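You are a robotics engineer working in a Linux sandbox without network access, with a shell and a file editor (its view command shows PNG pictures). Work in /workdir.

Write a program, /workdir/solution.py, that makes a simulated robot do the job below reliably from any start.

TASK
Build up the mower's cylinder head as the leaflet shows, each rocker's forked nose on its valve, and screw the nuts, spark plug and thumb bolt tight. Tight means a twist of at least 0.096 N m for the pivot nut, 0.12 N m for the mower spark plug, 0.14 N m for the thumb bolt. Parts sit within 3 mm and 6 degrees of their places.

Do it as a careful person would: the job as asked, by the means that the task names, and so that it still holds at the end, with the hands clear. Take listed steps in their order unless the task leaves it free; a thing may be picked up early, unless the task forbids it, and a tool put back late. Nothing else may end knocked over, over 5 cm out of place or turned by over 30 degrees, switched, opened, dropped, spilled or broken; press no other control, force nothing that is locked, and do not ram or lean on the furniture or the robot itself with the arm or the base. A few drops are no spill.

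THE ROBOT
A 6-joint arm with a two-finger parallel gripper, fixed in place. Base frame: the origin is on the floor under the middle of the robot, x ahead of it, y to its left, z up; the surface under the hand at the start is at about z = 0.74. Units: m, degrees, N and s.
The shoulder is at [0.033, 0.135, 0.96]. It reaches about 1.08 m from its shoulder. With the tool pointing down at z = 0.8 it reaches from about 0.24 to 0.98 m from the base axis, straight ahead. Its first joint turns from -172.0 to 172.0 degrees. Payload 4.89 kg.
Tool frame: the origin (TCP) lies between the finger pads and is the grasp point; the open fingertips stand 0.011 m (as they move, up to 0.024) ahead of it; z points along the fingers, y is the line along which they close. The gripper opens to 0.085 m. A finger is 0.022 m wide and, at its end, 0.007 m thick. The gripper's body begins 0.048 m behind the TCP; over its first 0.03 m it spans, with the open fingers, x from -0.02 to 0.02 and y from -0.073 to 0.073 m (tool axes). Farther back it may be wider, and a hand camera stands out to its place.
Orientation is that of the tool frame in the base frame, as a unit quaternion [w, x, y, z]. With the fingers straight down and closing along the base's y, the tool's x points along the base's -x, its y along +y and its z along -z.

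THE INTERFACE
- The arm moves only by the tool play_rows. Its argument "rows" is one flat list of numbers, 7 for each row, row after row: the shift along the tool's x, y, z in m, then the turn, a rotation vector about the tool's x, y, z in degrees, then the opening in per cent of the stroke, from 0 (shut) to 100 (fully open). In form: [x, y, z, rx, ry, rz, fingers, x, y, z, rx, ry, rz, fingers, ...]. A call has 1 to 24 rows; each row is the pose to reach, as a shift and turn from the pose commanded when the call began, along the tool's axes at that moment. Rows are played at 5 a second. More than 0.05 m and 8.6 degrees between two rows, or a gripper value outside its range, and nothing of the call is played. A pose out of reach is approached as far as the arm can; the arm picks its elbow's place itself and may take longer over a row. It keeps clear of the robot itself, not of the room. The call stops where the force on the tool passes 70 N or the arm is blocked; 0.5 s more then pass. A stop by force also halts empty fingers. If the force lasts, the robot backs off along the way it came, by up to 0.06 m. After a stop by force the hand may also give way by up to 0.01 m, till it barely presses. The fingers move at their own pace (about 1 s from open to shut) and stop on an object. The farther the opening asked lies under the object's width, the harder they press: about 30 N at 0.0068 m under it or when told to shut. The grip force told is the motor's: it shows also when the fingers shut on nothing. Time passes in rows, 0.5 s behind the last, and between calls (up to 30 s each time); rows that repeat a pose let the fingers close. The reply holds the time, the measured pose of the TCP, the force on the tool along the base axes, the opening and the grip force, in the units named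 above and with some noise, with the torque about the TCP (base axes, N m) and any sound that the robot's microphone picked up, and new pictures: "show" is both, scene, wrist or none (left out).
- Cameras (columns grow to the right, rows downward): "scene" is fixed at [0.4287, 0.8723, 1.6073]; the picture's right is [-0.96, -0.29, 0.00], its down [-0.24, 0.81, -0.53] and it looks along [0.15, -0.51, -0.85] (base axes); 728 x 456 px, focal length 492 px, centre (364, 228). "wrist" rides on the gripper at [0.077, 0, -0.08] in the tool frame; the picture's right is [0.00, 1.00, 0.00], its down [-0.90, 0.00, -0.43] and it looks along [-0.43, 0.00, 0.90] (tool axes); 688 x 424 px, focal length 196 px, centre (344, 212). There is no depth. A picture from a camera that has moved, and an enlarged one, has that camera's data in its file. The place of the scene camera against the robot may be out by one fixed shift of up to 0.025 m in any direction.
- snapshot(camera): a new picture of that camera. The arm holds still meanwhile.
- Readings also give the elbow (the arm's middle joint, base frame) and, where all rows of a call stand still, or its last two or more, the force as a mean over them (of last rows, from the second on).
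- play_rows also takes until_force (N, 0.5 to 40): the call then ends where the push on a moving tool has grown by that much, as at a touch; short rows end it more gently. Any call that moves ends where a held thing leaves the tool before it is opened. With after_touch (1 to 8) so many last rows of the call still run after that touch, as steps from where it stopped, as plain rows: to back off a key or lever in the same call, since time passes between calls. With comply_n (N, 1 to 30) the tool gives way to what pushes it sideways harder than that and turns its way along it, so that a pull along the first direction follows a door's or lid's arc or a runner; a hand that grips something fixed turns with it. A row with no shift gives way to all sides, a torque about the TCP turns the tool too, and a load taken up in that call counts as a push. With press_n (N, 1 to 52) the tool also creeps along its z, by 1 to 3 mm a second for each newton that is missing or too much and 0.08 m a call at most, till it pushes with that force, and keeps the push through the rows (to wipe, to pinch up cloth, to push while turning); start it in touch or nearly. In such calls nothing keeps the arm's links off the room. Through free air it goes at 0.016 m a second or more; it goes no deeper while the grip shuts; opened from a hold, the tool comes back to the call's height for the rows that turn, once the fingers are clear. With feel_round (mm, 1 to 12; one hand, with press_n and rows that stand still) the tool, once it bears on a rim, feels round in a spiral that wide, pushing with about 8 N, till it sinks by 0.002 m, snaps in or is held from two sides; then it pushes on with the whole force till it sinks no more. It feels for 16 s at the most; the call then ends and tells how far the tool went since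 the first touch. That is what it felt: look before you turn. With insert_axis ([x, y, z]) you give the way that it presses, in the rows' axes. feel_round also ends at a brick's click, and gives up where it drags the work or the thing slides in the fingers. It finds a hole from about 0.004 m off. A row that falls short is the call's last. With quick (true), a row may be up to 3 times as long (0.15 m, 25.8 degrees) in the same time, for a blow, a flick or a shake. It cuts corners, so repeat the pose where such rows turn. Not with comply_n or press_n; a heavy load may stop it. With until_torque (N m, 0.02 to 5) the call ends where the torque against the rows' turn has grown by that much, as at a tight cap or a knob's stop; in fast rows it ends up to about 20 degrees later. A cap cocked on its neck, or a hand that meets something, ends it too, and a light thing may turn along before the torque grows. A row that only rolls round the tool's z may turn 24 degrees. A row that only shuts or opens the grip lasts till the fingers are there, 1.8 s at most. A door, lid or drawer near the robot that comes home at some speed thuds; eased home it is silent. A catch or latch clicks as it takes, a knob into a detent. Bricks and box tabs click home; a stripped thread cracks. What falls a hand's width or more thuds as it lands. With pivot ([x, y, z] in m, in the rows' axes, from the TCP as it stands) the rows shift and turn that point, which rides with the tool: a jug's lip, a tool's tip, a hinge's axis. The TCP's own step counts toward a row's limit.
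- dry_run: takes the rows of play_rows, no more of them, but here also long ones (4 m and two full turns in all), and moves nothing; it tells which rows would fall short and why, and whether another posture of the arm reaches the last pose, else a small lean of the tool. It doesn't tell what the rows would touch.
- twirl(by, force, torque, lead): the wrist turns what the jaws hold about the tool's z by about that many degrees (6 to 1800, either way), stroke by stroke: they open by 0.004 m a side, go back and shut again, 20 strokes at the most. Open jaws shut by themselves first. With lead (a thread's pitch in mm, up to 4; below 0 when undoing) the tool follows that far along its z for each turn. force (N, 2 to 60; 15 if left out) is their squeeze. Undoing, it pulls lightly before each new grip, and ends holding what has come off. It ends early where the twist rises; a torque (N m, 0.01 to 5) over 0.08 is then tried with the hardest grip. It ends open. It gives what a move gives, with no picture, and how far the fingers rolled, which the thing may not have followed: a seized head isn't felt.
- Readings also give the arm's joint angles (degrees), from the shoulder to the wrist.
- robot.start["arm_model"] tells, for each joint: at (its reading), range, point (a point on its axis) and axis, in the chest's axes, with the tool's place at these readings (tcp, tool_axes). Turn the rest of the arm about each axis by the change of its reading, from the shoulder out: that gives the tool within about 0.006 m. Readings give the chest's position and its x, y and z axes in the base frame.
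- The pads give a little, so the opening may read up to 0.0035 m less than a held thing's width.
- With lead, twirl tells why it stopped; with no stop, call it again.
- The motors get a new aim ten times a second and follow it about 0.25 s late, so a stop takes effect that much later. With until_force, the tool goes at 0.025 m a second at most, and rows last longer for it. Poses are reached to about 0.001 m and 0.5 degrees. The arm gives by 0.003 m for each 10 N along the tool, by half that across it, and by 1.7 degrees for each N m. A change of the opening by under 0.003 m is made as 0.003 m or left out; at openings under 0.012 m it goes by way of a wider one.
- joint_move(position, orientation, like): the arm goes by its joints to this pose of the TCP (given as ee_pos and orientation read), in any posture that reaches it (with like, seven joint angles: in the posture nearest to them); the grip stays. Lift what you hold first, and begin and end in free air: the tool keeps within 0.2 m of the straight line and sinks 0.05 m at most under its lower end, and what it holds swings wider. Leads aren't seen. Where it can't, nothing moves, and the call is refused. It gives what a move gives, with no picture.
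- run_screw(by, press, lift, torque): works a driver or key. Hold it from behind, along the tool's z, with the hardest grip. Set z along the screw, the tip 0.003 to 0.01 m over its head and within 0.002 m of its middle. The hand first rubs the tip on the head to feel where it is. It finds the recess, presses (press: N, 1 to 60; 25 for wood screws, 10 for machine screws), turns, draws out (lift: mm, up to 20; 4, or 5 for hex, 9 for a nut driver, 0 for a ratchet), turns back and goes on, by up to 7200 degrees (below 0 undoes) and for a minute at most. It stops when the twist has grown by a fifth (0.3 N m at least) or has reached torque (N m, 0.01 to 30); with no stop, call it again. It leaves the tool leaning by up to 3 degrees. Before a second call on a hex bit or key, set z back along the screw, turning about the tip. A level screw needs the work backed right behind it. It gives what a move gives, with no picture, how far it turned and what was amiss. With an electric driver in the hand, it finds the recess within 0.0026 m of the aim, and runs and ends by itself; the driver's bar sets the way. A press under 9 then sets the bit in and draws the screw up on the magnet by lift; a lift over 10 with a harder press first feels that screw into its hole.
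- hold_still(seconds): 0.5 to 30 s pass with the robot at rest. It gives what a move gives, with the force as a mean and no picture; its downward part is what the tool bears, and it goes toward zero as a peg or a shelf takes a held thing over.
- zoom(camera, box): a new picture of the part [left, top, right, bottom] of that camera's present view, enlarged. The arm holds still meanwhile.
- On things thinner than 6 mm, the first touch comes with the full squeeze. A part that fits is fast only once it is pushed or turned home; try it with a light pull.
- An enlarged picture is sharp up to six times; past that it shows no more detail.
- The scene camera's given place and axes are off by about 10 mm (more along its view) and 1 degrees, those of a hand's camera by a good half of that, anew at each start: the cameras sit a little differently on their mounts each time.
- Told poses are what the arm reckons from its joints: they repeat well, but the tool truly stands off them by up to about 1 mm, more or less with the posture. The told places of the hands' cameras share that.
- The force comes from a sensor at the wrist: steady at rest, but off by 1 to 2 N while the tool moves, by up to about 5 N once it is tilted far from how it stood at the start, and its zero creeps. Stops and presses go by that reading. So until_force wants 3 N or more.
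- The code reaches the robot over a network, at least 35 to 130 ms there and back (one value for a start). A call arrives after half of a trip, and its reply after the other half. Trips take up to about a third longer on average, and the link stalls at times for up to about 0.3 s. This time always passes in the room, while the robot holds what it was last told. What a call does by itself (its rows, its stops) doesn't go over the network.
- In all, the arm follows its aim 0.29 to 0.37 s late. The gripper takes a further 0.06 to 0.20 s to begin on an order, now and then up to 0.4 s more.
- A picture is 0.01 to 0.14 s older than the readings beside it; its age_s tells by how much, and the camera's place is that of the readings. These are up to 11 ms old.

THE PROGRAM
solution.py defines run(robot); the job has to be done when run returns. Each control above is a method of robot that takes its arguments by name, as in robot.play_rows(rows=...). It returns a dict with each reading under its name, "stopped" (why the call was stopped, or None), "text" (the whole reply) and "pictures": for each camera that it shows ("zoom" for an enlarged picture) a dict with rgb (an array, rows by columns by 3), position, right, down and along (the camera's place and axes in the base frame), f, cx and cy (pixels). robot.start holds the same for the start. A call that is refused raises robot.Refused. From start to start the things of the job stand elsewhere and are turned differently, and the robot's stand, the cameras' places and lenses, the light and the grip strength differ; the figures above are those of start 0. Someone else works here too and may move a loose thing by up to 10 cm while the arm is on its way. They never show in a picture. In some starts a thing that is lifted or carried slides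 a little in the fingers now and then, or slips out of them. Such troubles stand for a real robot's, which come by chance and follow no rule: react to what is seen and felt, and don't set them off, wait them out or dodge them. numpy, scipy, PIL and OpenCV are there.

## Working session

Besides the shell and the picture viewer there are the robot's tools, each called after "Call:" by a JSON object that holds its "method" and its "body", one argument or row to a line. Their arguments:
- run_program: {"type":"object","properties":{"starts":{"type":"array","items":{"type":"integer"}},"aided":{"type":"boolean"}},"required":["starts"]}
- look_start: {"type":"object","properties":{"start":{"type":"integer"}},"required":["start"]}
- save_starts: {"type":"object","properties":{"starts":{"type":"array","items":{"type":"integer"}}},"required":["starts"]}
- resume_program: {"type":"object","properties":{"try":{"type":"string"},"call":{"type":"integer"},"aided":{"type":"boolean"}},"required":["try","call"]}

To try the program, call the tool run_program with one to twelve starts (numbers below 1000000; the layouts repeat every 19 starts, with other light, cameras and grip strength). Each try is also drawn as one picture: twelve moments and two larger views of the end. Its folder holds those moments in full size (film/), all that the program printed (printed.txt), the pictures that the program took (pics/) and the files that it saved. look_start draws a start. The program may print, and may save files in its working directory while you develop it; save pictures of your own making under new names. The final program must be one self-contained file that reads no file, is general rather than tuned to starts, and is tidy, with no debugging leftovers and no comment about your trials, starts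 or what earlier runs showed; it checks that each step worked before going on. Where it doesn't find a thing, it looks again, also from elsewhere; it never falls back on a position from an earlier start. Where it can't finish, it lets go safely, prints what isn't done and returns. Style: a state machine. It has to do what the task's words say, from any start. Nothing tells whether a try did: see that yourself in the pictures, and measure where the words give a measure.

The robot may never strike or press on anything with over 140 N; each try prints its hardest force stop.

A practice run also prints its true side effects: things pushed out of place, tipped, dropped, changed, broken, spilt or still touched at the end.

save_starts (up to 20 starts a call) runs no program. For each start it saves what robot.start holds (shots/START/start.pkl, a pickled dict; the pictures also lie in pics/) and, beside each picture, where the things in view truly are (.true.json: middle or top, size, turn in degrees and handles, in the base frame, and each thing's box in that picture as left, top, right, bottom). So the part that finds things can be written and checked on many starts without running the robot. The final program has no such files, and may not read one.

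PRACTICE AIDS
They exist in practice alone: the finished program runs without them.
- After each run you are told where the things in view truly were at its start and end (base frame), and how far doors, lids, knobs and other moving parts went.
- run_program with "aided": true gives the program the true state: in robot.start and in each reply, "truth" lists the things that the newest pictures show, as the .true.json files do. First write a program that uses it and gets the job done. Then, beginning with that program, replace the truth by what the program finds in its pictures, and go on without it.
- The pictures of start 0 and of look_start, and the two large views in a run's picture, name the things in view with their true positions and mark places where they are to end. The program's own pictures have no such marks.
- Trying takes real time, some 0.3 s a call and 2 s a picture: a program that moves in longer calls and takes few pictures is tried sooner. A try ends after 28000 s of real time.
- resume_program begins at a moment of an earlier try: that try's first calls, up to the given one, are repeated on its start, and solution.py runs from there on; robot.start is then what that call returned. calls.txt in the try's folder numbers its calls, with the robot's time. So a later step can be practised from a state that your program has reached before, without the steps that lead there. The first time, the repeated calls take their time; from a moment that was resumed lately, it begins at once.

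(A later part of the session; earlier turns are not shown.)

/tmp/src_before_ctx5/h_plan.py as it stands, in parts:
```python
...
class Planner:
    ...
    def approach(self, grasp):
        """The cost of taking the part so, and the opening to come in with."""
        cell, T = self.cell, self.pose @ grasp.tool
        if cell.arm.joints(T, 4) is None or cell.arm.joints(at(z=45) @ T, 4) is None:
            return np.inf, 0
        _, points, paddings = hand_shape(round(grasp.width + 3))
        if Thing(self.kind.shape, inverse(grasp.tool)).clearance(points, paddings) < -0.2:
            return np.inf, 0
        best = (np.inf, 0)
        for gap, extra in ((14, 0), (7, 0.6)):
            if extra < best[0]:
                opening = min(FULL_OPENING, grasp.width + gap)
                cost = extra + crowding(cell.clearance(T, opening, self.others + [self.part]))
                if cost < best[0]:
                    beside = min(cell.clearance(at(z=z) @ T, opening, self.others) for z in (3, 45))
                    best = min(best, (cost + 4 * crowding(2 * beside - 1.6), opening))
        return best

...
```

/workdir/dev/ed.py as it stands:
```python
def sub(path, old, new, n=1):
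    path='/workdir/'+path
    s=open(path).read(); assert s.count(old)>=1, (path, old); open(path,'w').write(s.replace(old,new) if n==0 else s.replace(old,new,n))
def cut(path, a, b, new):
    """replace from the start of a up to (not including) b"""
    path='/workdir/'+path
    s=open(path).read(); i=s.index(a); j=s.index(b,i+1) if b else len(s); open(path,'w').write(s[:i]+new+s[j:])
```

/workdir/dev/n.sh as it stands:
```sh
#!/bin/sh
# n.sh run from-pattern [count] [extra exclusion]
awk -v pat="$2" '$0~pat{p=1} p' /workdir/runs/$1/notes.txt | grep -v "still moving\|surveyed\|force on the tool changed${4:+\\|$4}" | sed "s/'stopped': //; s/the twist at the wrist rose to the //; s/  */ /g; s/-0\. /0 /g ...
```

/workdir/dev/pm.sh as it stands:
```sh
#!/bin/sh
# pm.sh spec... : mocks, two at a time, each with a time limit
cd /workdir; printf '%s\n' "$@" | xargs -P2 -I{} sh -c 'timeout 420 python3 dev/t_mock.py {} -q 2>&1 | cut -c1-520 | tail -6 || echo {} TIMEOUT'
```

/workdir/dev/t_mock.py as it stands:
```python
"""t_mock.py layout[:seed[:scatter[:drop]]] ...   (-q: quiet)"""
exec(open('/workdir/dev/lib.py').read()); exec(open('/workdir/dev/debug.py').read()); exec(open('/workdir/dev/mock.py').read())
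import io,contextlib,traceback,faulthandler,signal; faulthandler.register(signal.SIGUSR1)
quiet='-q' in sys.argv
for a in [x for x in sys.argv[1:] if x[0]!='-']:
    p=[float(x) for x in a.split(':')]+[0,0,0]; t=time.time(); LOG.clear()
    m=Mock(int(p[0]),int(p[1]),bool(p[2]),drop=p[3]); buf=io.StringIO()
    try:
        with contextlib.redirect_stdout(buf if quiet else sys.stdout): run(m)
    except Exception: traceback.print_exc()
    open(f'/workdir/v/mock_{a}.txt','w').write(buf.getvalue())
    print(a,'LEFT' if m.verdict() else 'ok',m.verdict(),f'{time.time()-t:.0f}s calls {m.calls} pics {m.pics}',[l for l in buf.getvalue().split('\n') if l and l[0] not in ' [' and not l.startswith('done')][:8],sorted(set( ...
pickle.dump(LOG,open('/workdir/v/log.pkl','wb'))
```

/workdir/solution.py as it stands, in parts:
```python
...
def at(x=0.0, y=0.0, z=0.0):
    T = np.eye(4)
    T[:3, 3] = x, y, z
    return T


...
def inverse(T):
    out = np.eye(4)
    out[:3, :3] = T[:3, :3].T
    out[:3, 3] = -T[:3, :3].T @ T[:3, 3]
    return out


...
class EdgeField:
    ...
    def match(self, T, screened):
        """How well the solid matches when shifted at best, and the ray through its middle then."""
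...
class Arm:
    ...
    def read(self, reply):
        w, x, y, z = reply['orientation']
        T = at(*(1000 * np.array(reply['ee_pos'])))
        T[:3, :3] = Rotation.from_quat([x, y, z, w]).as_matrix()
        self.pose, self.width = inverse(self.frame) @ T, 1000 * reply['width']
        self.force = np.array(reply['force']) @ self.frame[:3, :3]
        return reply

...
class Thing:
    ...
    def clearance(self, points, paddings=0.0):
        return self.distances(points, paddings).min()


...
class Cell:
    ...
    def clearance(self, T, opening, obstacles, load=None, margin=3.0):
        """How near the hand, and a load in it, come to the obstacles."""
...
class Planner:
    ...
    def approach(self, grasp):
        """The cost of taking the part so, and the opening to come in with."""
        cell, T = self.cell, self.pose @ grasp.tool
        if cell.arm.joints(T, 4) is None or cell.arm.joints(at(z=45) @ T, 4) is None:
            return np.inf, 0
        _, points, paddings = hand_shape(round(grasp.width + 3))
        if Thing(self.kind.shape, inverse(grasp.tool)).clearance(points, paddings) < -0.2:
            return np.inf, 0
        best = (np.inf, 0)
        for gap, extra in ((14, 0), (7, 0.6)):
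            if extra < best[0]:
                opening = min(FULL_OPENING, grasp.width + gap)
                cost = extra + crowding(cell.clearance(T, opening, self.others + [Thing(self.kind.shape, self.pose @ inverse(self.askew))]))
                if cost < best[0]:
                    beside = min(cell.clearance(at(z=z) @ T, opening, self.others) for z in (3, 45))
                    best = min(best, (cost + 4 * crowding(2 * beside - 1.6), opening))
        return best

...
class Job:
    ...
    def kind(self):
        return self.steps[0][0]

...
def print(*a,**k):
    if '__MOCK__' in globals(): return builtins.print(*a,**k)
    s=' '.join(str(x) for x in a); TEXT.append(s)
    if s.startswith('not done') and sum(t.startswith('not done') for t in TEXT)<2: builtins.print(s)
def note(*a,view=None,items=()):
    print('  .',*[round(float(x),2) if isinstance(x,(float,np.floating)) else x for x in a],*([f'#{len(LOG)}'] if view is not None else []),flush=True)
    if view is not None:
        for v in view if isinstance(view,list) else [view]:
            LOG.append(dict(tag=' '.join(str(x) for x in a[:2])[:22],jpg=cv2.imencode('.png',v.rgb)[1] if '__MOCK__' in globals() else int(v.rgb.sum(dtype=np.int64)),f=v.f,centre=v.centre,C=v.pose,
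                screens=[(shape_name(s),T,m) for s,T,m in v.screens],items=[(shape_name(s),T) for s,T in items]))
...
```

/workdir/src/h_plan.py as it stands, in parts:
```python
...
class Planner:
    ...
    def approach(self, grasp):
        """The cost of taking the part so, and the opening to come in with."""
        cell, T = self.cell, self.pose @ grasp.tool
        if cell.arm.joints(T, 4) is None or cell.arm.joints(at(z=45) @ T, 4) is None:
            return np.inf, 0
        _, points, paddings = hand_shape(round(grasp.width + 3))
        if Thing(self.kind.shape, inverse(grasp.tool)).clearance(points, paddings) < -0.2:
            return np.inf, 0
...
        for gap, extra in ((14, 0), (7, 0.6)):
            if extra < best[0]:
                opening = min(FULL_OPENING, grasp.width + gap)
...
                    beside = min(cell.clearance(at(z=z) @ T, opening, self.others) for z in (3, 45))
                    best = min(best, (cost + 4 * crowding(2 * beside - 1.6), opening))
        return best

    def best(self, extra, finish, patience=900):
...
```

```bash
cd /workdir; d=$(ls -d runs/* | tail -1); echo $d; sh dev/n.sh $(basename $d) calibration 46 'survey #\|truth - mine\|last look' | cut -c1-120
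```

```text
runs/019_start109
 . calibration 0.2 5 [-0.3 -0.32 1.95 -0.06 -0.13 -0.38] #0
[survey] cover
[choose] cover
 . located cover 0.7 [227.23 15.21 32.61] 179.74 #9
 . plan False opening 18 up in tool [-0.38 0 -0.92] penalty 6.0 askew [0. 0. 0.]
 . gripped 4.2 4 short 2.28
 . hold 0.77 [-0.29 0.07 0.07] [0.07 0.05 0.44] 0.54 [-0.24 -1.65 0.14] [-3.59 0.07 2.72] #12
 . set down 0.47 up in tool [0.89 0. -0.46] up in part [1. 0 0.]
 . located cover 0.71 [278.44 6.51 50.13] 90.1 #13
 . plan False opening 18 up in tool [0.79 0 -0.61] penalty 6.0 askew [0. 0. 0.]
pick: the fingers met something 38 mm too early
[recover] cover
[survey] cover
 . head 0.69 [-0.04 -0.17 -0.26 0.01 0.01 0. ] #27
[choose] cover
 . located cover 0.74 [278.33 6.18 50.5 ] 89.96 #28
 . plan False opening 18 up in tool [0.79 0 -0.61] penalty 6.0 askew [0. 0. 0.]
pick: the fingers met something 38 mm too early
[recover] cover
[survey] cover
 . head 0.73 [-0.05 -0.28 0.02 0. 0.02 0. ] #42
[choose] cover
 . located cover 0.78 [278.3 6.56 51.01] 90.11 #43
 . plan False opening 18 up in tool [0.92 0 -0.38] penalty 6.0 askew [0. 0. 0.]
pick: no free way for the arm
[recover] cover
[survey] cover
 . head 0.7 [-0.06 -0.25 -0.11 0. 0.02 -0.04] #56
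GAVE UP cover
[choose] thumb bolt
 . head 0.67 [-0.08 -0.08 -0.25 0.01 0.04 -0.03] #57
 . check thumb bolt 0.14 [-2.42 -0.3 0.94 -0.11 -0.44 51.61] None #58
[survey] thumb bolt
 . head 0.69 [-0.05 -0.01 -0.17 0.02 0.02 -0.06] #71
[choose] thumb bolt
 . head 0.68 [0.06 -0.11 0.09 0.01 0.04 -0.02] #72
 . check thumb bolt 0.14 [-2.39 -0.39 1.53 -0.06 -0.33 1.88] None #73
[survey] thumb bolt
 . head 0.71 [-0.1 0.05 -0.25 0.01 0.02 -0.03] #86
[choose] thumb bolt
 . head 0.68 [0.14 -0.11 -0.18 0.01 0.04 -0.04] #87
 . check thumb bolt 0.14 [-2.97 -0.09 0.77 0.36 0.05 7.66] None #88
[survey] thumb bolt
 . head 0.74 [-0.03 -0.22 -0.02 0.01 0. -0.03] #101
[choose] thumb bolt
 . head 0.7 [-0.11 -0.3 -0.16 0. -0.02 -0.01] #102
```

```bash
cd /workdir && cat > /tmp/e9.py <<'EOF'
exec(open('/workdir/dev/ed.py').read())
H='src/h_plan.py'
sub(H,"""        best = (np.inf, 0)
        for gap, extra in ((14, 0), (7, 0.6)):
""","""        best, part = (np.inf, 0), Thing(self.kind.shape, self.pose @ inverse(self.askew))
        for gap, extra in ((14, 0), (7, 0.6)):
""")
sub(H,"self.others + [Thing(self.kind.shape, self.pose @ inverse(self.askew))]))\n                if cost < best[0]:",
"self.others + [part]))\n                if cost < best[0] and all(cell.clearance(at(z=z) @ T, opening, [part]) > -0.6 for z in (10, 22, 36)):")
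EOF
python3 /tmp/e9.py; sed -n '/def approach/,/def best/p' src/h_plan.py
cat > mkfinal.py <<'EOF'
"""final build: the sources without the development notes"""
import glob,re,ast,collections
s=''.join(open(f).read() for f in sorted(glob.glob('/workdir/src/[a-z]_*.py')))
s=''.join(l for l in s.splitlines(True) if not re.match(r'\s*note(_reply|_truth|_trouble)?\(',l))
assert 'note' not in s
tree=ast.parse(s); uses=collections.Counter()
for n in ast.walk(tree):
    if isinstance(n,ast.Name) and isinstance(n.ctx,ast.Load): uses[n.id]+=1
    if isinstance(n,ast.Attribute) and isinstance(n.ctx,ast.Load): uses[n.attr]+=1
names=set()
for n in ast.walk(tree):
    if isinstance(n,(ast.FunctionDef,ast.ClassDef)): names.add(n.name)
    if isinstance(n,ast.Name) and isinstance(n.ctx,ast.Store): names.add(n.id)
    if isinstance(n,ast.Attribute) and isinstance(n.ctx,ast.Store): names.add(n.attr)
    if isinstance(n,ast.alias): names.add(n.asname or n.name)
    if isinstance(n,ast.arg): names.add(n.arg)
print('unused:',sorted(n for n in names if not uses[n] and n not in('run','_','__init__')))
print('long lines:',[(i+1,len(l)) for i,l in enumerate(s.split('\n')) if len(l)>130]); print(len(s.split('\n')),'lines')
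exec(compile(s,'solution.py','exec'),{}); open('/workdir/solution.py','w').write(s)
EOF
python3 mkfinal.py; sed -n 1,14p solution.py
```

```text
    def approach(self, grasp):
        """The cost of taking the part so, and the opening to come in with."""
        cell, T = self.cell, self.pose @ grasp.tool
        if cell.arm.joints(T, 4) is None or cell.arm.joints(at(z=45) @ T, 4) is None:
            return np.inf, 0
        _, points, paddings = hand_shape(round(grasp.width + 3))
        if Thing(self.kind.shape, inverse(grasp.tool)).clearance(points, paddings) < -0.2:
            return np.inf, 0
        best, part = (np.inf, 0), Thing(self.kind.shape, self.pose @ inverse(self.askew))
        for gap, extra in ((14, 0), (7, 0.6)):
            if extra < best[0]:
                opening = min(FULL_OPENING, grasp.width + gap)
                cost = extra + crowding(cell.clearance(T, opening, self.others + [part]))
                if cost < best[0] and all(cell.clearance(at(z=z) @ T, opening, [part]) > -0.6 for z in (10, 22, 36)):
                    beside = min(cell.clearance(at(z=z) @ T, opening, self.others) for z in (3, 45))
                    best = min(best, (cost + 4 * crowding(2 * beside - 1.6), opening))
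        return best

    def best(self, extra, finish, patience=900):
unused: ['DOWEL_TOP_Z', 'PLUG_HOLE', 'STUD_SEAT_Z', 'force', 'wrap']
long lines: [(672, 135), (792, 133), (861, 131), (874, 132), (878, 135), (1704, 143), (1753, 162), (1777, 150), (1928, 133), (2042, 136)]
2065 lines
import collections
import copy
import functools
import itertools

import cv2
import numpy as np
from scipy.optimize import least_squares
from scipy.spatial import ConvexHull
from scipy.spatial.transform import Rotation


# ---------------------------------------------------------------- poses (4 x 4, mm, degrees)
```

```bash
cd /workdir; ls; wc -l src/*.py solution.py; cat mkfinal.py; cat mk.sh
```

```text
dev
mk.sh
mkfinal.py
pics
runs
shots
solution.py
src
start0
tools
v
   199 src/a_geom.py
    50 src/b_kin.py
   216 src/c_vision.py
   139 src/d_models.py
   106 src/d_parts.py
   271 src/e_find.py
   106 src/f_arm.py
   180 src/g_cell.py
   218 src/h_plan.py
   605 src/i_job.py
  2064 solution.py
  4154 total
"""final build: the sources without the development notes"""
import glob,re,ast,collections
s=''.join(open(f).read() for f in sorted(glob.glob('/workdir/src/[a-z]_*.py')))
s=''.join(l for l in s.splitlines(True) if not re.match(r'\s*note(_reply|_truth|_trouble)?\(',l))
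assert 'note' not in s
tree=ast.parse(s); uses=collections.Counter()
for n in ast.walk(tree):
    if isinstance(n,ast.Name) and isinstance(n.ctx,ast.Load): uses[n.id]+=1
    if isinstance(n,ast.Attribute) and isinstance(n.ctx,ast.Load): uses[n.attr]+=1
names=set()
for n in ast.walk(tree):
    if isinstance(n,(ast.FunctionDef,ast.ClassDef)): names.add(n.name)
    if isinstance(n,ast.Name) and isinstance(n.ctx,ast.Store): names.add(n.id)
    if isinstance(n,ast.Attribute) and isinstance(n.ctx,ast.Store): names.add(n.attr)
    if isinstance(n,ast.alias): names.add(n.asname or n.name)
    if isinstance(n,ast.arg): names.add(n.arg)
print('unused:',sorted(n for n in names if not uses[n] and n not in('run','_','__init__')))
print('long lines:',[(i+1,len(l)) for i,l in enumerate(s.split('\n')) if len(l)>130]); print(len(s.split('\n')),'lines')
exec(compile(s,'solution.py','exec'),{}); open('/workdir/solution.py','w').write(s)
#!/bin/sh
# development build
cd /workdir; cat src/[a-z]_*.py dev/debug.py $1 > solution.py; python3 -c "exec(open('solution.py').read())"
```

```bash
cd /workdir; timeout 500 sh dev/pm.sh 5:1 14:2 2>&1 | tail -30
```

```text
5:1 ok [] 91s calls 290 pics 111 [] []
14:2 ok [] 128s calls 312 pics 112 [] []
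```

```bash
cd /workdir; cat src/a_geom.py src/b_kin.py src/c_vision.py
```

```text
import collections
import copy
import functools
import itertools

import cv2
import numpy as np
from scipy.optimize import least_squares
from scipy.spatial import ConvexHull
from scipy.spatial.transform import Rotation


# ---------------------------------------------------------------- poses (4 x 4, mm, degrees)

def at(x=0.0, y=0.0, z=0.0):
    T = np.eye(4)
    T[:3, 3] = x, y, z
    return T


def turn(axis, degrees):
    i, j = {'x': (1, 2), 'y': (2, 0), 'z': (0, 1)}[axis]
    c, s = np.cos(np.radians(degrees)), np.sin(np.radians(degrees))
    T = np.eye(4)
    T[i, i], T[i, j], T[j, i], T[j, j] = c, -s, s, c
    return T


def from_vector(v):
    """The pose with shift v[:3] and rotation vector v[3:]."""
    T = at(*v[:3])
    T[:3, :3] = Rotation.from_rotvec(v[3:], degrees=True).as_matrix()
    return T


def to_vector(T):
    return np.r_[T[:3, 3], Rotation.from_matrix(T[:3, :3]).as_rotvec(degrees=True)]


def inverse(T):
    out = np.eye(4)
    out[:3, :3] = T[:3, :3].T
    out[:3, 3] = -T[:3, :3].T @ T[:3, 3]
    return out


def apply(T, points):
    return np.asarray(points, float) @ T[:3, :3].T + T[:3, 3]


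def norm(v):
    return np.linalg.norm(v, axis=-1)


def unit(v):
    return v / (norm(v)[..., None] + 1e-12)


def angle(a, b):
    return np.degrees(np.arccos(np.clip(np.dot(unit(np.asarray(a, float)), unit(np.asarray(b, float))), -1, 1)))


def wrap(degrees, period=360.0):
    return (degrees + period / 2) % period - period / 2


def heading(v):
    return np.degrees(np.arctan2(v[1], v[0]))


def placed(T, point):
    """T with its origin moved to point."""
    out = T.copy()
    out[:3, 3] = point
    return out


def tipping(a, b, across=None):
    """The least turn that takes direction a to direction b; between opposites it is about across."""
    axis = np.cross(a, b)
    if norm(axis) < 1e-9:
        axis = np.cross(a, np.roll(a, 1) + 0.1) if across is None else across
    return from_vector(np.r_[0, 0, 0, unit(axis) * angle(a, b)])


UP = np.array([0.0, 0.0, 1.0])
DOWNWARD = turn('y', 180)


# ---------------------------------------------------------------- solids made of convex pieces

class Piece:
    """A convex body.  The side edges of a round one show only as its outline."""

    def __init__(self, corners, is_round=False, drawn=True):
        self.corners = np.asarray(corners, float)
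        self.is_round, self.drawn = is_round, drawn
        self.hull = ConvexHull(self.corners)
        _, first = np.unique(np.round(self.hull.equations, 4) + 0.0, axis=0, return_index=True)
        self.planes = self.hull.equations[first]

    def moved(self, T):
        return Piece(apply(T, self.corners), self.is_round, self.drawn)

    def edges(self):
        hull = self.hull
        for i, (triangle, neighbours) in enumerate(zip(hull.simplices, hull.neighbors)):
            for k, j in enumerate(neighbours):
                n1, n2 = hull.equations[i, :3], hull.equations[j, :3]
                if i < j and n1 @ n2 < 0.9995:
                    a, b = self.corners[np.delete(triangle, k)]
                    yield a, b, n1, n2, self.is_round and n1 @ n2 > 0.9


def ring(radius, sides=24, x=0.0, y=0.0, phase=0.0):
    t = np.radians(phase + np.arange(sides) * 360 / sides)
    return np.c_[x + radius * np.cos(t), y + radius * np.sin(t)]


def prism(outline, z0, z1, **kind):
    return Piece([(x, y, z) for x, y in outline for z in (z0, z1)], **kind)


def box(x0, x1, y0, y1, z0, z1, **kind):
    return prism([(x0, y0), (x1, y0), (x1, y1), (x0, y1)], z0, z1, **kind)


def lathed(*profile, x=0.0, y=0.0, **kind):
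    """A round body, from its radius at each of some heights."""
    sides = 24 if max(profile)[0] > 4.5 else 16
    return Piece([(*p, z) for radius, z in profile for p in ring(radius, sides, x, y)], is_round=True, **kind)


def cylinder(radius, z0, z1, x=0.0, y=0.0, **kind):
    return lathed((radius, z0), (radius, z1), x=x, y=y, **kind)


def hole(radius, z, x=0.0, y=0.0, facing=1):
    """The rim of a hole in a level face, as a mark."""
    return [(*p, z) for p in ring(radius, 20, x, y)], (0, 0, facing)


class Shape:
    """Convex pieces and flat marks, with sample points along every edge that can show."""

    def __init__(self, pieces, marks=(), spacing=2.0):
        self.pieces = pieces
        self.planes = np.vstack([p.planes for p in pieces])
        self.first_plane = np.cumsum([0] + [len(p.planes) for p in pieces[:-1]])
        self.corners = np.vstack([p.corners for p in pieces])
        self.low, self.high = self.corners.min(0), self.corners.max(0)
        self.middle, self.radius = (self.low + self.high) / 2, norm(self.high - self.low) / 2
        if spacing:
            self.sample_edges(marks, spacing)

    def sample_edges(self, marks, spacing):
        edges = [e for p in self.pieces if p.drawn for e in p.edges()]
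        for outline, normal in marks:
            outline, normal = np.array(outline, float), np.array(normal, float)
            edges += [(a, b, normal, normal, False) for a, b in zip(outline, np.roll(outline, 1, 0))]
        rows = []
        for a, b, n1, n2, smooth in edges:
            length = norm(b - a)
            n = int(np.clip(round(length / spacing), 1, 30))
            rows += [np.r_[a + (b - a) * (k + 0.5) / n, (b - a) / length, n1, n2, smooth] for k in range(n)]
        rows = np.array(rows)
        p, n1, n2 = rows[:, :3], rows[:, 6:9], rows[:, 9:12]
        across = 0.15 * unit(n1 - n2)
        seam = np.minimum(self.distance(p + across), self.distance(p - across)) < -0.02
        concave = self.distance(p + 0.15 * (n1 + n2)) < -0.02
        rows = rows[(~seam | concave) & (self.distance(p) > -0.05)]
        self.points, self.tangents = rows[:, :3], rows[:, 3:6]
        self.normals, self.smooth = (rows[:, 6:9], rows[:, 9:12]), rows[:, 12] > 0

    def distance(self, points):
        """A lower bound of the distance from each point to the solid; below zero inside."""
        height = points @ self.planes[:, :3].T + self.planes[:, 3]
        return np.maximum.reduceat(height, self.first_plane, axis=1).min(1)

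    def hides(self, points, eye, grown=0.0):
        """Whether the solid, grown by a margin, lies between each point and the eye."""
        way = eye - points
        near = norm(np.cross(self.middle - eye, unit(way))) < self.radius + 2 * abs(grown)
        start = points[near] + 0.4 * unit(way[near])
        height = (start @ self.planes[:, :3].T + self.planes[:, 3] - grown).astype(np.float32)
        rate = (way[near] @ self.planes[:, :3].T).astype(np.float32)
        rate[rate == 0] = 1e-9
        t = -height / rate
        enter = np.maximum.reduceat(np.where(rate < 0, t, 0), self.first_plane, axis=1)
        leave = np.minimum.reduceat(np.where(rate > 0, t, 1), self.first_plane, axis=1)
        near[near] = (np.maximum(enter, 0) < np.minimum(leave, 1)).any(1)
        return near

    def showing(self, eye):
        """Indices of the edge samples that show from eye."""
        way = eye - self.points
        front1, front2 = [(way * n).sum(1) > 0 for n in self.normals]
        index = np.flatnonzero(np.where(self.smooth, front1 != front2, front1 | front2))
        return index[~self.hides(self.points[index], eye, -0.03)]


# ---------------------------------------------------------------- the arm's kinematics

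class Kinematics:
    """Closed-form kinematics for the posture that the arm starts in (base frame)."""

    def __init__(self, start):
        model, used = start['arm_model'], [0, 1, 3, 4, 5, 6]
        points = 1000 * (np.array(model['point'])[used] + start['chest position'])
        tcp = 1000 * (np.array(model['tcp']) + start['chest position'])
        axes = np.array(model['axis'])[used]
        side = axes[1]
        flat = points - np.outer((points - points[0]) @ side, side)
        self.limits = np.array(model['range'])[used]
        self.origin = np.r_[points[0, :2], points[1, 2]]
        self.upper, self.fore = norm(flat[2] - flat[1]), norm(flat[3] - flat[2])
        self.offset = (points[4] - points[0]) @ side
        self.wrist = abs((points[5] - points[4]) @ axes[4])
        self.hand = (tcp - points[4]) @ axes[5]

    def frames(self, q):
        """The frames at the elbow, at the two wrist joints and at the TCP."""
        shoulder = at(*self.origin) @ turn('z', q[0]) @ turn('y', q[1])
        elbow = shoulder @ at(z=self.upper) @ turn('y', q[2])
        wrist1 = elbow @ at(z=self.fore) @ turn('y', -q[3])
        wrist2 = wrist1 @ at(self.wrist, self.offset) @ turn('x', 90 - q[4]) @ DOWNWARD
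        return elbow, wrist1, wrist2, wrist2 @ turn('z', q[5]) @ at(z=self.hand)

    def joints(self, T, margin=3.0):
        """The joint angles for a tool pose, or None where it is out of reach."""
        z = T[:3, 2]
        w = T[:3, 3] - self.hand * z - self.origin
        if norm(w[:2]) < self.offset + 60:
            return None
        q1 = np.radians(heading(w)) - np.arcsin(self.offset / norm(w[:2]))
        ahead, side = np.array([np.cos(q1), np.sin(q1), 0]), np.array([-np.sin(q1), np.cos(q1), 0])
        link = unit(np.cross(z, side))
        v = w - self.wrist * link
        r, h = v @ ahead, v[2]
        bend = (r * r + h * h - self.upper ** 2 - self.fore ** 2) / (2 * self.upper * self.fore)
        if abs(bend) > 1 or abs(z @ side) > 0.96:
            return None
        q3 = np.arccos(bend)
        q2 = np.arctan2(r, h) - np.arctan2(self.fore * np.sin(q3), self.upper + self.fore * bend)
        q4 = q2 + q3 - np.arctan2(-link[2], link @ ahead)
        q6 = np.arctan2(T[:3, 1] @ link, -T[:3, 0] @ link)
        q = np.degrees([q1, q2, q3, q4, np.arccos(z @ side), q6])
        room = margin * np.array([1, 1, 3, 1, 1, 1])
        return q if np.all(q > self.limits[:, 0] + room) and np.all(q < self.limits[:, 1] - room) else None


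# ---------------------------------------------------------------- pictures and edge fitting

def camera_pose(picture):
    T = at(*(1000 * np.array(picture['position'])))
    T[:3, :3] = Rotation.from_matrix(np.array([picture[k] for k in ('right', 'down', 'along')]).T).as_matrix()
    return T


def gradients(rgb):
    """The softened picture, its gradient tensor with its brightness, and the level of its grain."""
    soft = cv2.GaussianBlur(rgb, (0, 0), 0.9)
    gx, gy = [cv2.Sobel(soft, cv2.CV_32F, *order) / 8 for order in ((1, 0), (0, 1))]
    tensor = np.dstack([(gx * gx).mean(2), (gx * gy).mean(2), (gy * gy).mean(2)])
    grain = float(np.sqrt(np.percentile(tensor[::3, ::3, 0] + tensor[::3, ::3, 2], 40)))
    return soft, np.dstack([cv2.GaussianBlur(tensor, (0, 0), 0.6), soft.mean(2)]), grain


class View:
    """A picture, its camera's pose in the working frame, and the solids that hide parts of it."""

    def __init__(self, picture, pose, screens=()):
        self.rgb, self.pose, self.screens = np.asarray(picture['rgb']), pose, list(screens)
        self.f, self.centre = picture['f'], np.array([picture['cx'], picture['cy']]) - 0.5
        self.size, self.earlier = np.array(self.rgb.shape[1::-1]), None
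        self.soft, self.slopes, self.grain = gradients(self.rgb.astype(np.float32))

    @property
    def eye(self):
        return self.pose[:3, 3]

    def without(self, shape):
        """The same view with one solid no longer hiding anything."""
        view = copy.copy(self)
        view.screens = [screen for screen in self.screens if screen[0] is not shape]
        return view

    def seen_from(self, T):
        """The same view with T as the origin of its frame."""
        view = copy.copy(self)
        view.pose = inverse(T) @ self.pose
        view.screens = [(shape, inverse(T) @ pose, margin) for shape, pose, margin in self.screens]
        return view

    def project(self, points):
        p = apply(inverse(self.pose), points)
        return self.f * p[..., :2] / np.maximum(p[..., 2:], 1.0) + self.centre

    def ray(self, pixel):
        return unit((pixel - self.centre) / self.f @ self.pose[:3, :2].T + self.pose[:3, 2])

    def within(self, pixels, border=3):
        return np.all((pixels > border) & (pixels < self.size - 1 - border), axis=-1)

    def sample(self, image, pixels):
        pixels = np.asarray(pixels, np.float32)
        grid = pixels if pixels.ndim == 3 else pixels[None]
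        values = cv2.remap(image, grid[..., 0], grid[..., 1], cv2.INTER_LINEAR, borderMode=cv2.BORDER_REPLICATE)
        return values if pixels.ndim == 3 else values[0]

    def unhidden(self, points):
        clear = self.within(self.project(points))
        for shape, T, margin in self.screens:
            if clear.any():
                local = inverse(T)
                clear[clear] = ~shape.hides(apply(local, points[clear]), apply(local, self.eye), margin)
        return clear

    def outlined(self, things):
        """The pixels on and about some things."""
        mask = np.zeros(self.rgb.shape[:2], np.uint8)
        for thing in things:
            for piece in thing.shape.pieces:
                cv2.fillConvexPoly(mask, cv2.convexHull(np.int32(self.project(apply(thing.pose, piece.corners)))), 1)
        return cv2.dilate(mask, np.ones((15, 15)))

    def showing(self, shape, T):
        index = shape.showing(apply(inverse(T), self.eye))
        return index[self.unhidden(apply(T, shape.points[index]))]

    def nearest_edges(self, pixels, normals, spread):
        """For each pixel, the offset along its normal to the likeliest edge, and the trust in it."""
        steps = np.arange(-np.ceil(2.2 * spread) - 1, np.ceil(2.2 * spread) + 2)
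        s = self.sample(self.slopes, pixels[:, None] + steps[:, None] * normals[:, None])
        nx, ny = normals[:, :1], normals[:, 1:]
        energy = np.sqrt(np.maximum((s[..., 0] - s[..., 2]) * (nx * nx - ny * ny) + 4 * s[..., 1] * nx * ny, 0))
        before, here, after = energy[:, :-2], energy[:, 1:-1], energy[:, 2:]
        offset = steps[1:-1] + 0.5 * (before - after) / np.minimum(before - 2 * here + after, -1e-6)
        faint = 2.0 * self.grain + 0.012 * s[:, 1:-1, 3] + 0.2
        trust = here ** 2 / (here ** 2 + faint ** 2) * ((here >= before) & (here > after))
        trust *= np.exp(-0.5 * np.minimum((offset / spread) ** 2, 50))
        best = np.arange(len(pixels)), trust.argmax(1)
        return np.clip(offset[best], steps[0], steps[-1]), trust[best]


def edge_equations(shape, T, view, index, reach):
    """Offsets to the picture's edges, with their slopes against the solid's pose."""
    world = apply(T, shape.points[index])
    to_camera = inverse(view.pose)
    p, t = apply(to_camera, world), shape.tangents[index] @ (to_camera @ T)[:3, :3].T
    flat = p[:, :2] / p[:, 2:]
    along = t[:, :2] - flat * t[:, 2:]
    normals = unit(np.c_[-along[:, 1], along[:, 0]])
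    spread = max(1.2, reach * view.f / np.median(p[:, 2]))
    offset, trust = view.nearest_edges(view.f * flat + view.centre, normals, spread)
    slope = view.f / p[:, 2:] * np.c_[normals, -(normals * flat).sum(1)] @ to_camera[:3, :3]
    slope = np.c_[slope, np.radians(np.cross(world - apply(T, shape.middle), slope))]
    return offset, trust, np.minimum(norm(along) * 1.5, 1), slope, np.full(len(index), spread)


def evidence(shape, T, views):
    """The share of a solid's edges that the pictures show just where they belong."""
    found, total = 0.0, 3.0
    for v in views:
        index = v.showing(shape, T)
        if len(index) > 3:
            _, trust, weight, _, _ = edge_equations(shape, T, v, index, 0.0)
            found, total = found + trust @ weight, total + weight.sum()
    return found / total


def fit(shape, guess, views, leeway, reach=2.0):
    """Move a solid until its edges lie on the pictures' edges.

    leeway is the expected error of the guess (3 shifts, 3 turns), reach the distance in mm at
    which edges are first sought.  Returns the share of the edges that was found, and the pose.
    """
    stiffness, pivot = 1 / np.array(leeway, float) ** 2, at(*apply(guess, shape.middle))
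    x, T, score = np.zeros(6), guess, 0.0
    for k, now in enumerate([reach * 0.62 ** k for k in range(20) if reach * 0.62 ** k > 0.13] + [0.0] * 3):
        if k % 3 == 0:
            seen = [(v, v.showing(shape, T)) for v in views]
        parts = [edge_equations(shape, T, v, index, now) for v, index in seen if len(index) > 8]
        if not parts:
            return 0.0, guess
        offset, trust, weight, slope, spread = map(np.concatenate, zip(*parts))
        score, step = float(trust @ weight / (weight.sum() + 3)), np.zeros(6)
        for _ in range(3):
            w = trust * weight / (spread ** 2 + 4 * (offset - slope @ step) ** 2)
            step = np.linalg.solve(slope.T * w @ slope + np.diag(stiffness), slope.T @ (w * offset) - stiffness * x)
        x += step
        T = pivot @ from_vector(x) @ inverse(pivot) @ guess
    return score, T


class EdgeField:
    """A coarse map of the edge directions about a point, to try many poses of a solid against."""

    def __init__(self, view, shape, point, cell, span):
        self.view, self.shape = view, shape
        per_mm = view.f / max(apply(inverse(view.pose), point)[2], 20)
        self.scale = min(1.0, 1 / (cell * per_mm))
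        small = cv2.resize(view.rgb.astype(np.float32), None, fx=self.scale, fy=self.scale, interpolation=cv2.INTER_AREA)
        _, slopes, grain = gradients(small)
        xx, xy, yy, light = np.moveaxis(slopes, -1, 0)
        doubled = xx - yy + 2j * xy
        steps = int(np.ceil(span * per_mm * self.scale))
        self.border = 2 * steps + 2
        self.field = np.pad(doubled / (abs(doubled) + (grain + 0.03 * light + 0.5) ** 2), self.border)
        self.shifts = np.array(list(itertools.product(range(-steps, steps + 1), repeat=2)))
        self.shifts = self.shifts[norm(self.shifts) <= steps + 0.5]
        self.margin = steps + 1

    def match(self, T, screened):
        """How well the solid matches when shifted at best, and the ray through its middle then."""
        view, shape = self.view, self.shape
        index = view.showing(shape, T) if screened else []
        if len(index) < 20:
            index = shape.showing(apply(inverse(T), view.eye))
        index = index[::1 + len(index) // 300]
        pixels = view.project(apply(T, shape.points[index]))
        along = (view.project(apply(T, shape.points[index] + shape.tangents[index])) - pixels) @ (1, 1j)
        cells = np.round((pixels + 0.5) * self.scale - 0.5).astype(int) + self.border
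        cells = np.clip(cells, self.margin, np.array(self.field.shape[::-1]) - 1 - self.margin)
        stride = (1, self.field.shape[1])
        weights = abs(along) / (abs(along).max() + 1e-9)
        values = self.field.ravel()[(self.shifts @ stride)[:, None] + cells @ stride]
        scores = (values @ (-weights * np.exp(-2j * np.angle(along))).astype(np.complex64)).real / weights.sum() ** 0.8
        best = scores.argmax()
        return scores[best], view.ray(view.project(apply(T, shape.middle)) + self.shifts[best] / self.scale)


def search(shape, guesses, views, span, leeway, tries=5, hold=(0.001, 0.001, 0.02)):
    """The best of many rough poses, each shifted by up to span and the likeliest fitted.

    hold tells how strongly the shift is held back along each axis.
    """
    cell = min(max(shape.radius / 30, 0.55), shape.radius / 25, 2.0)
    fields = [EdgeField(v, shape, apply(guesses[0], shape.middle), cell, span) for v in views]
    ranked, hold = [], np.diag(hold)
    for T in guesses:
        scores, rays = zip(*[field.match(T, span < 12 and len(guesses) < 25) for field in fields])
        across = [np.eye(3) - np.outer(ray, ray) for ray in rays]
        middle = apply(T, shape.middle)
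        moved = np.linalg.solve(sum(across) + hold, sum(A @ v.eye for A, v in zip(across, views)) + hold @ middle)
        miss = max(norm(A @ (moved - v.eye)) for A, v in zip(across, views))
        ranked.append((sum(scores) * (1 - 0.05 * max(0, miss / cell - 1.5)), at(*(moved - middle)) @ T))
    ranked.sort(key=lambda entry: -entry[0])
    return max((fit(shape, T, views, leeway, min(2.2 * cell, span)) for _, T in ranked[:tries]), key=lambda result: result[0])


def calibrate(views, heads, expected):
    """The error of the camera's mount and the head's pose that agree best with the head as each view saw it."""
    points = HEAD.points[::25]
    seen = [v.project(apply(T, points)) for v, T in zip(views, heads)]

    def misses(x):
        H, out = expected @ from_vector(x[6:]), [x * (0.1, 0.1, 0.1, 1, 1, 1, 0.01, 0.01, 2, 10, 10, 0.1)]
        for v, pixels in zip(views, seen):
            p = apply(inverse(v.pose @ from_vector(x[:6])) @ H, points)
            out.append((p[:, :2] - (pixels - v.centre) / v.f * p[:, 2:]).ravel())
        return np.concatenate(out)

    result = least_squares(misses, np.zeros(12))
    return np.sqrt(np.mean(result.fun[12:] ** 2)), from_vector(result.x[:6]), expected @ from_vector(result.x[6:])
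```

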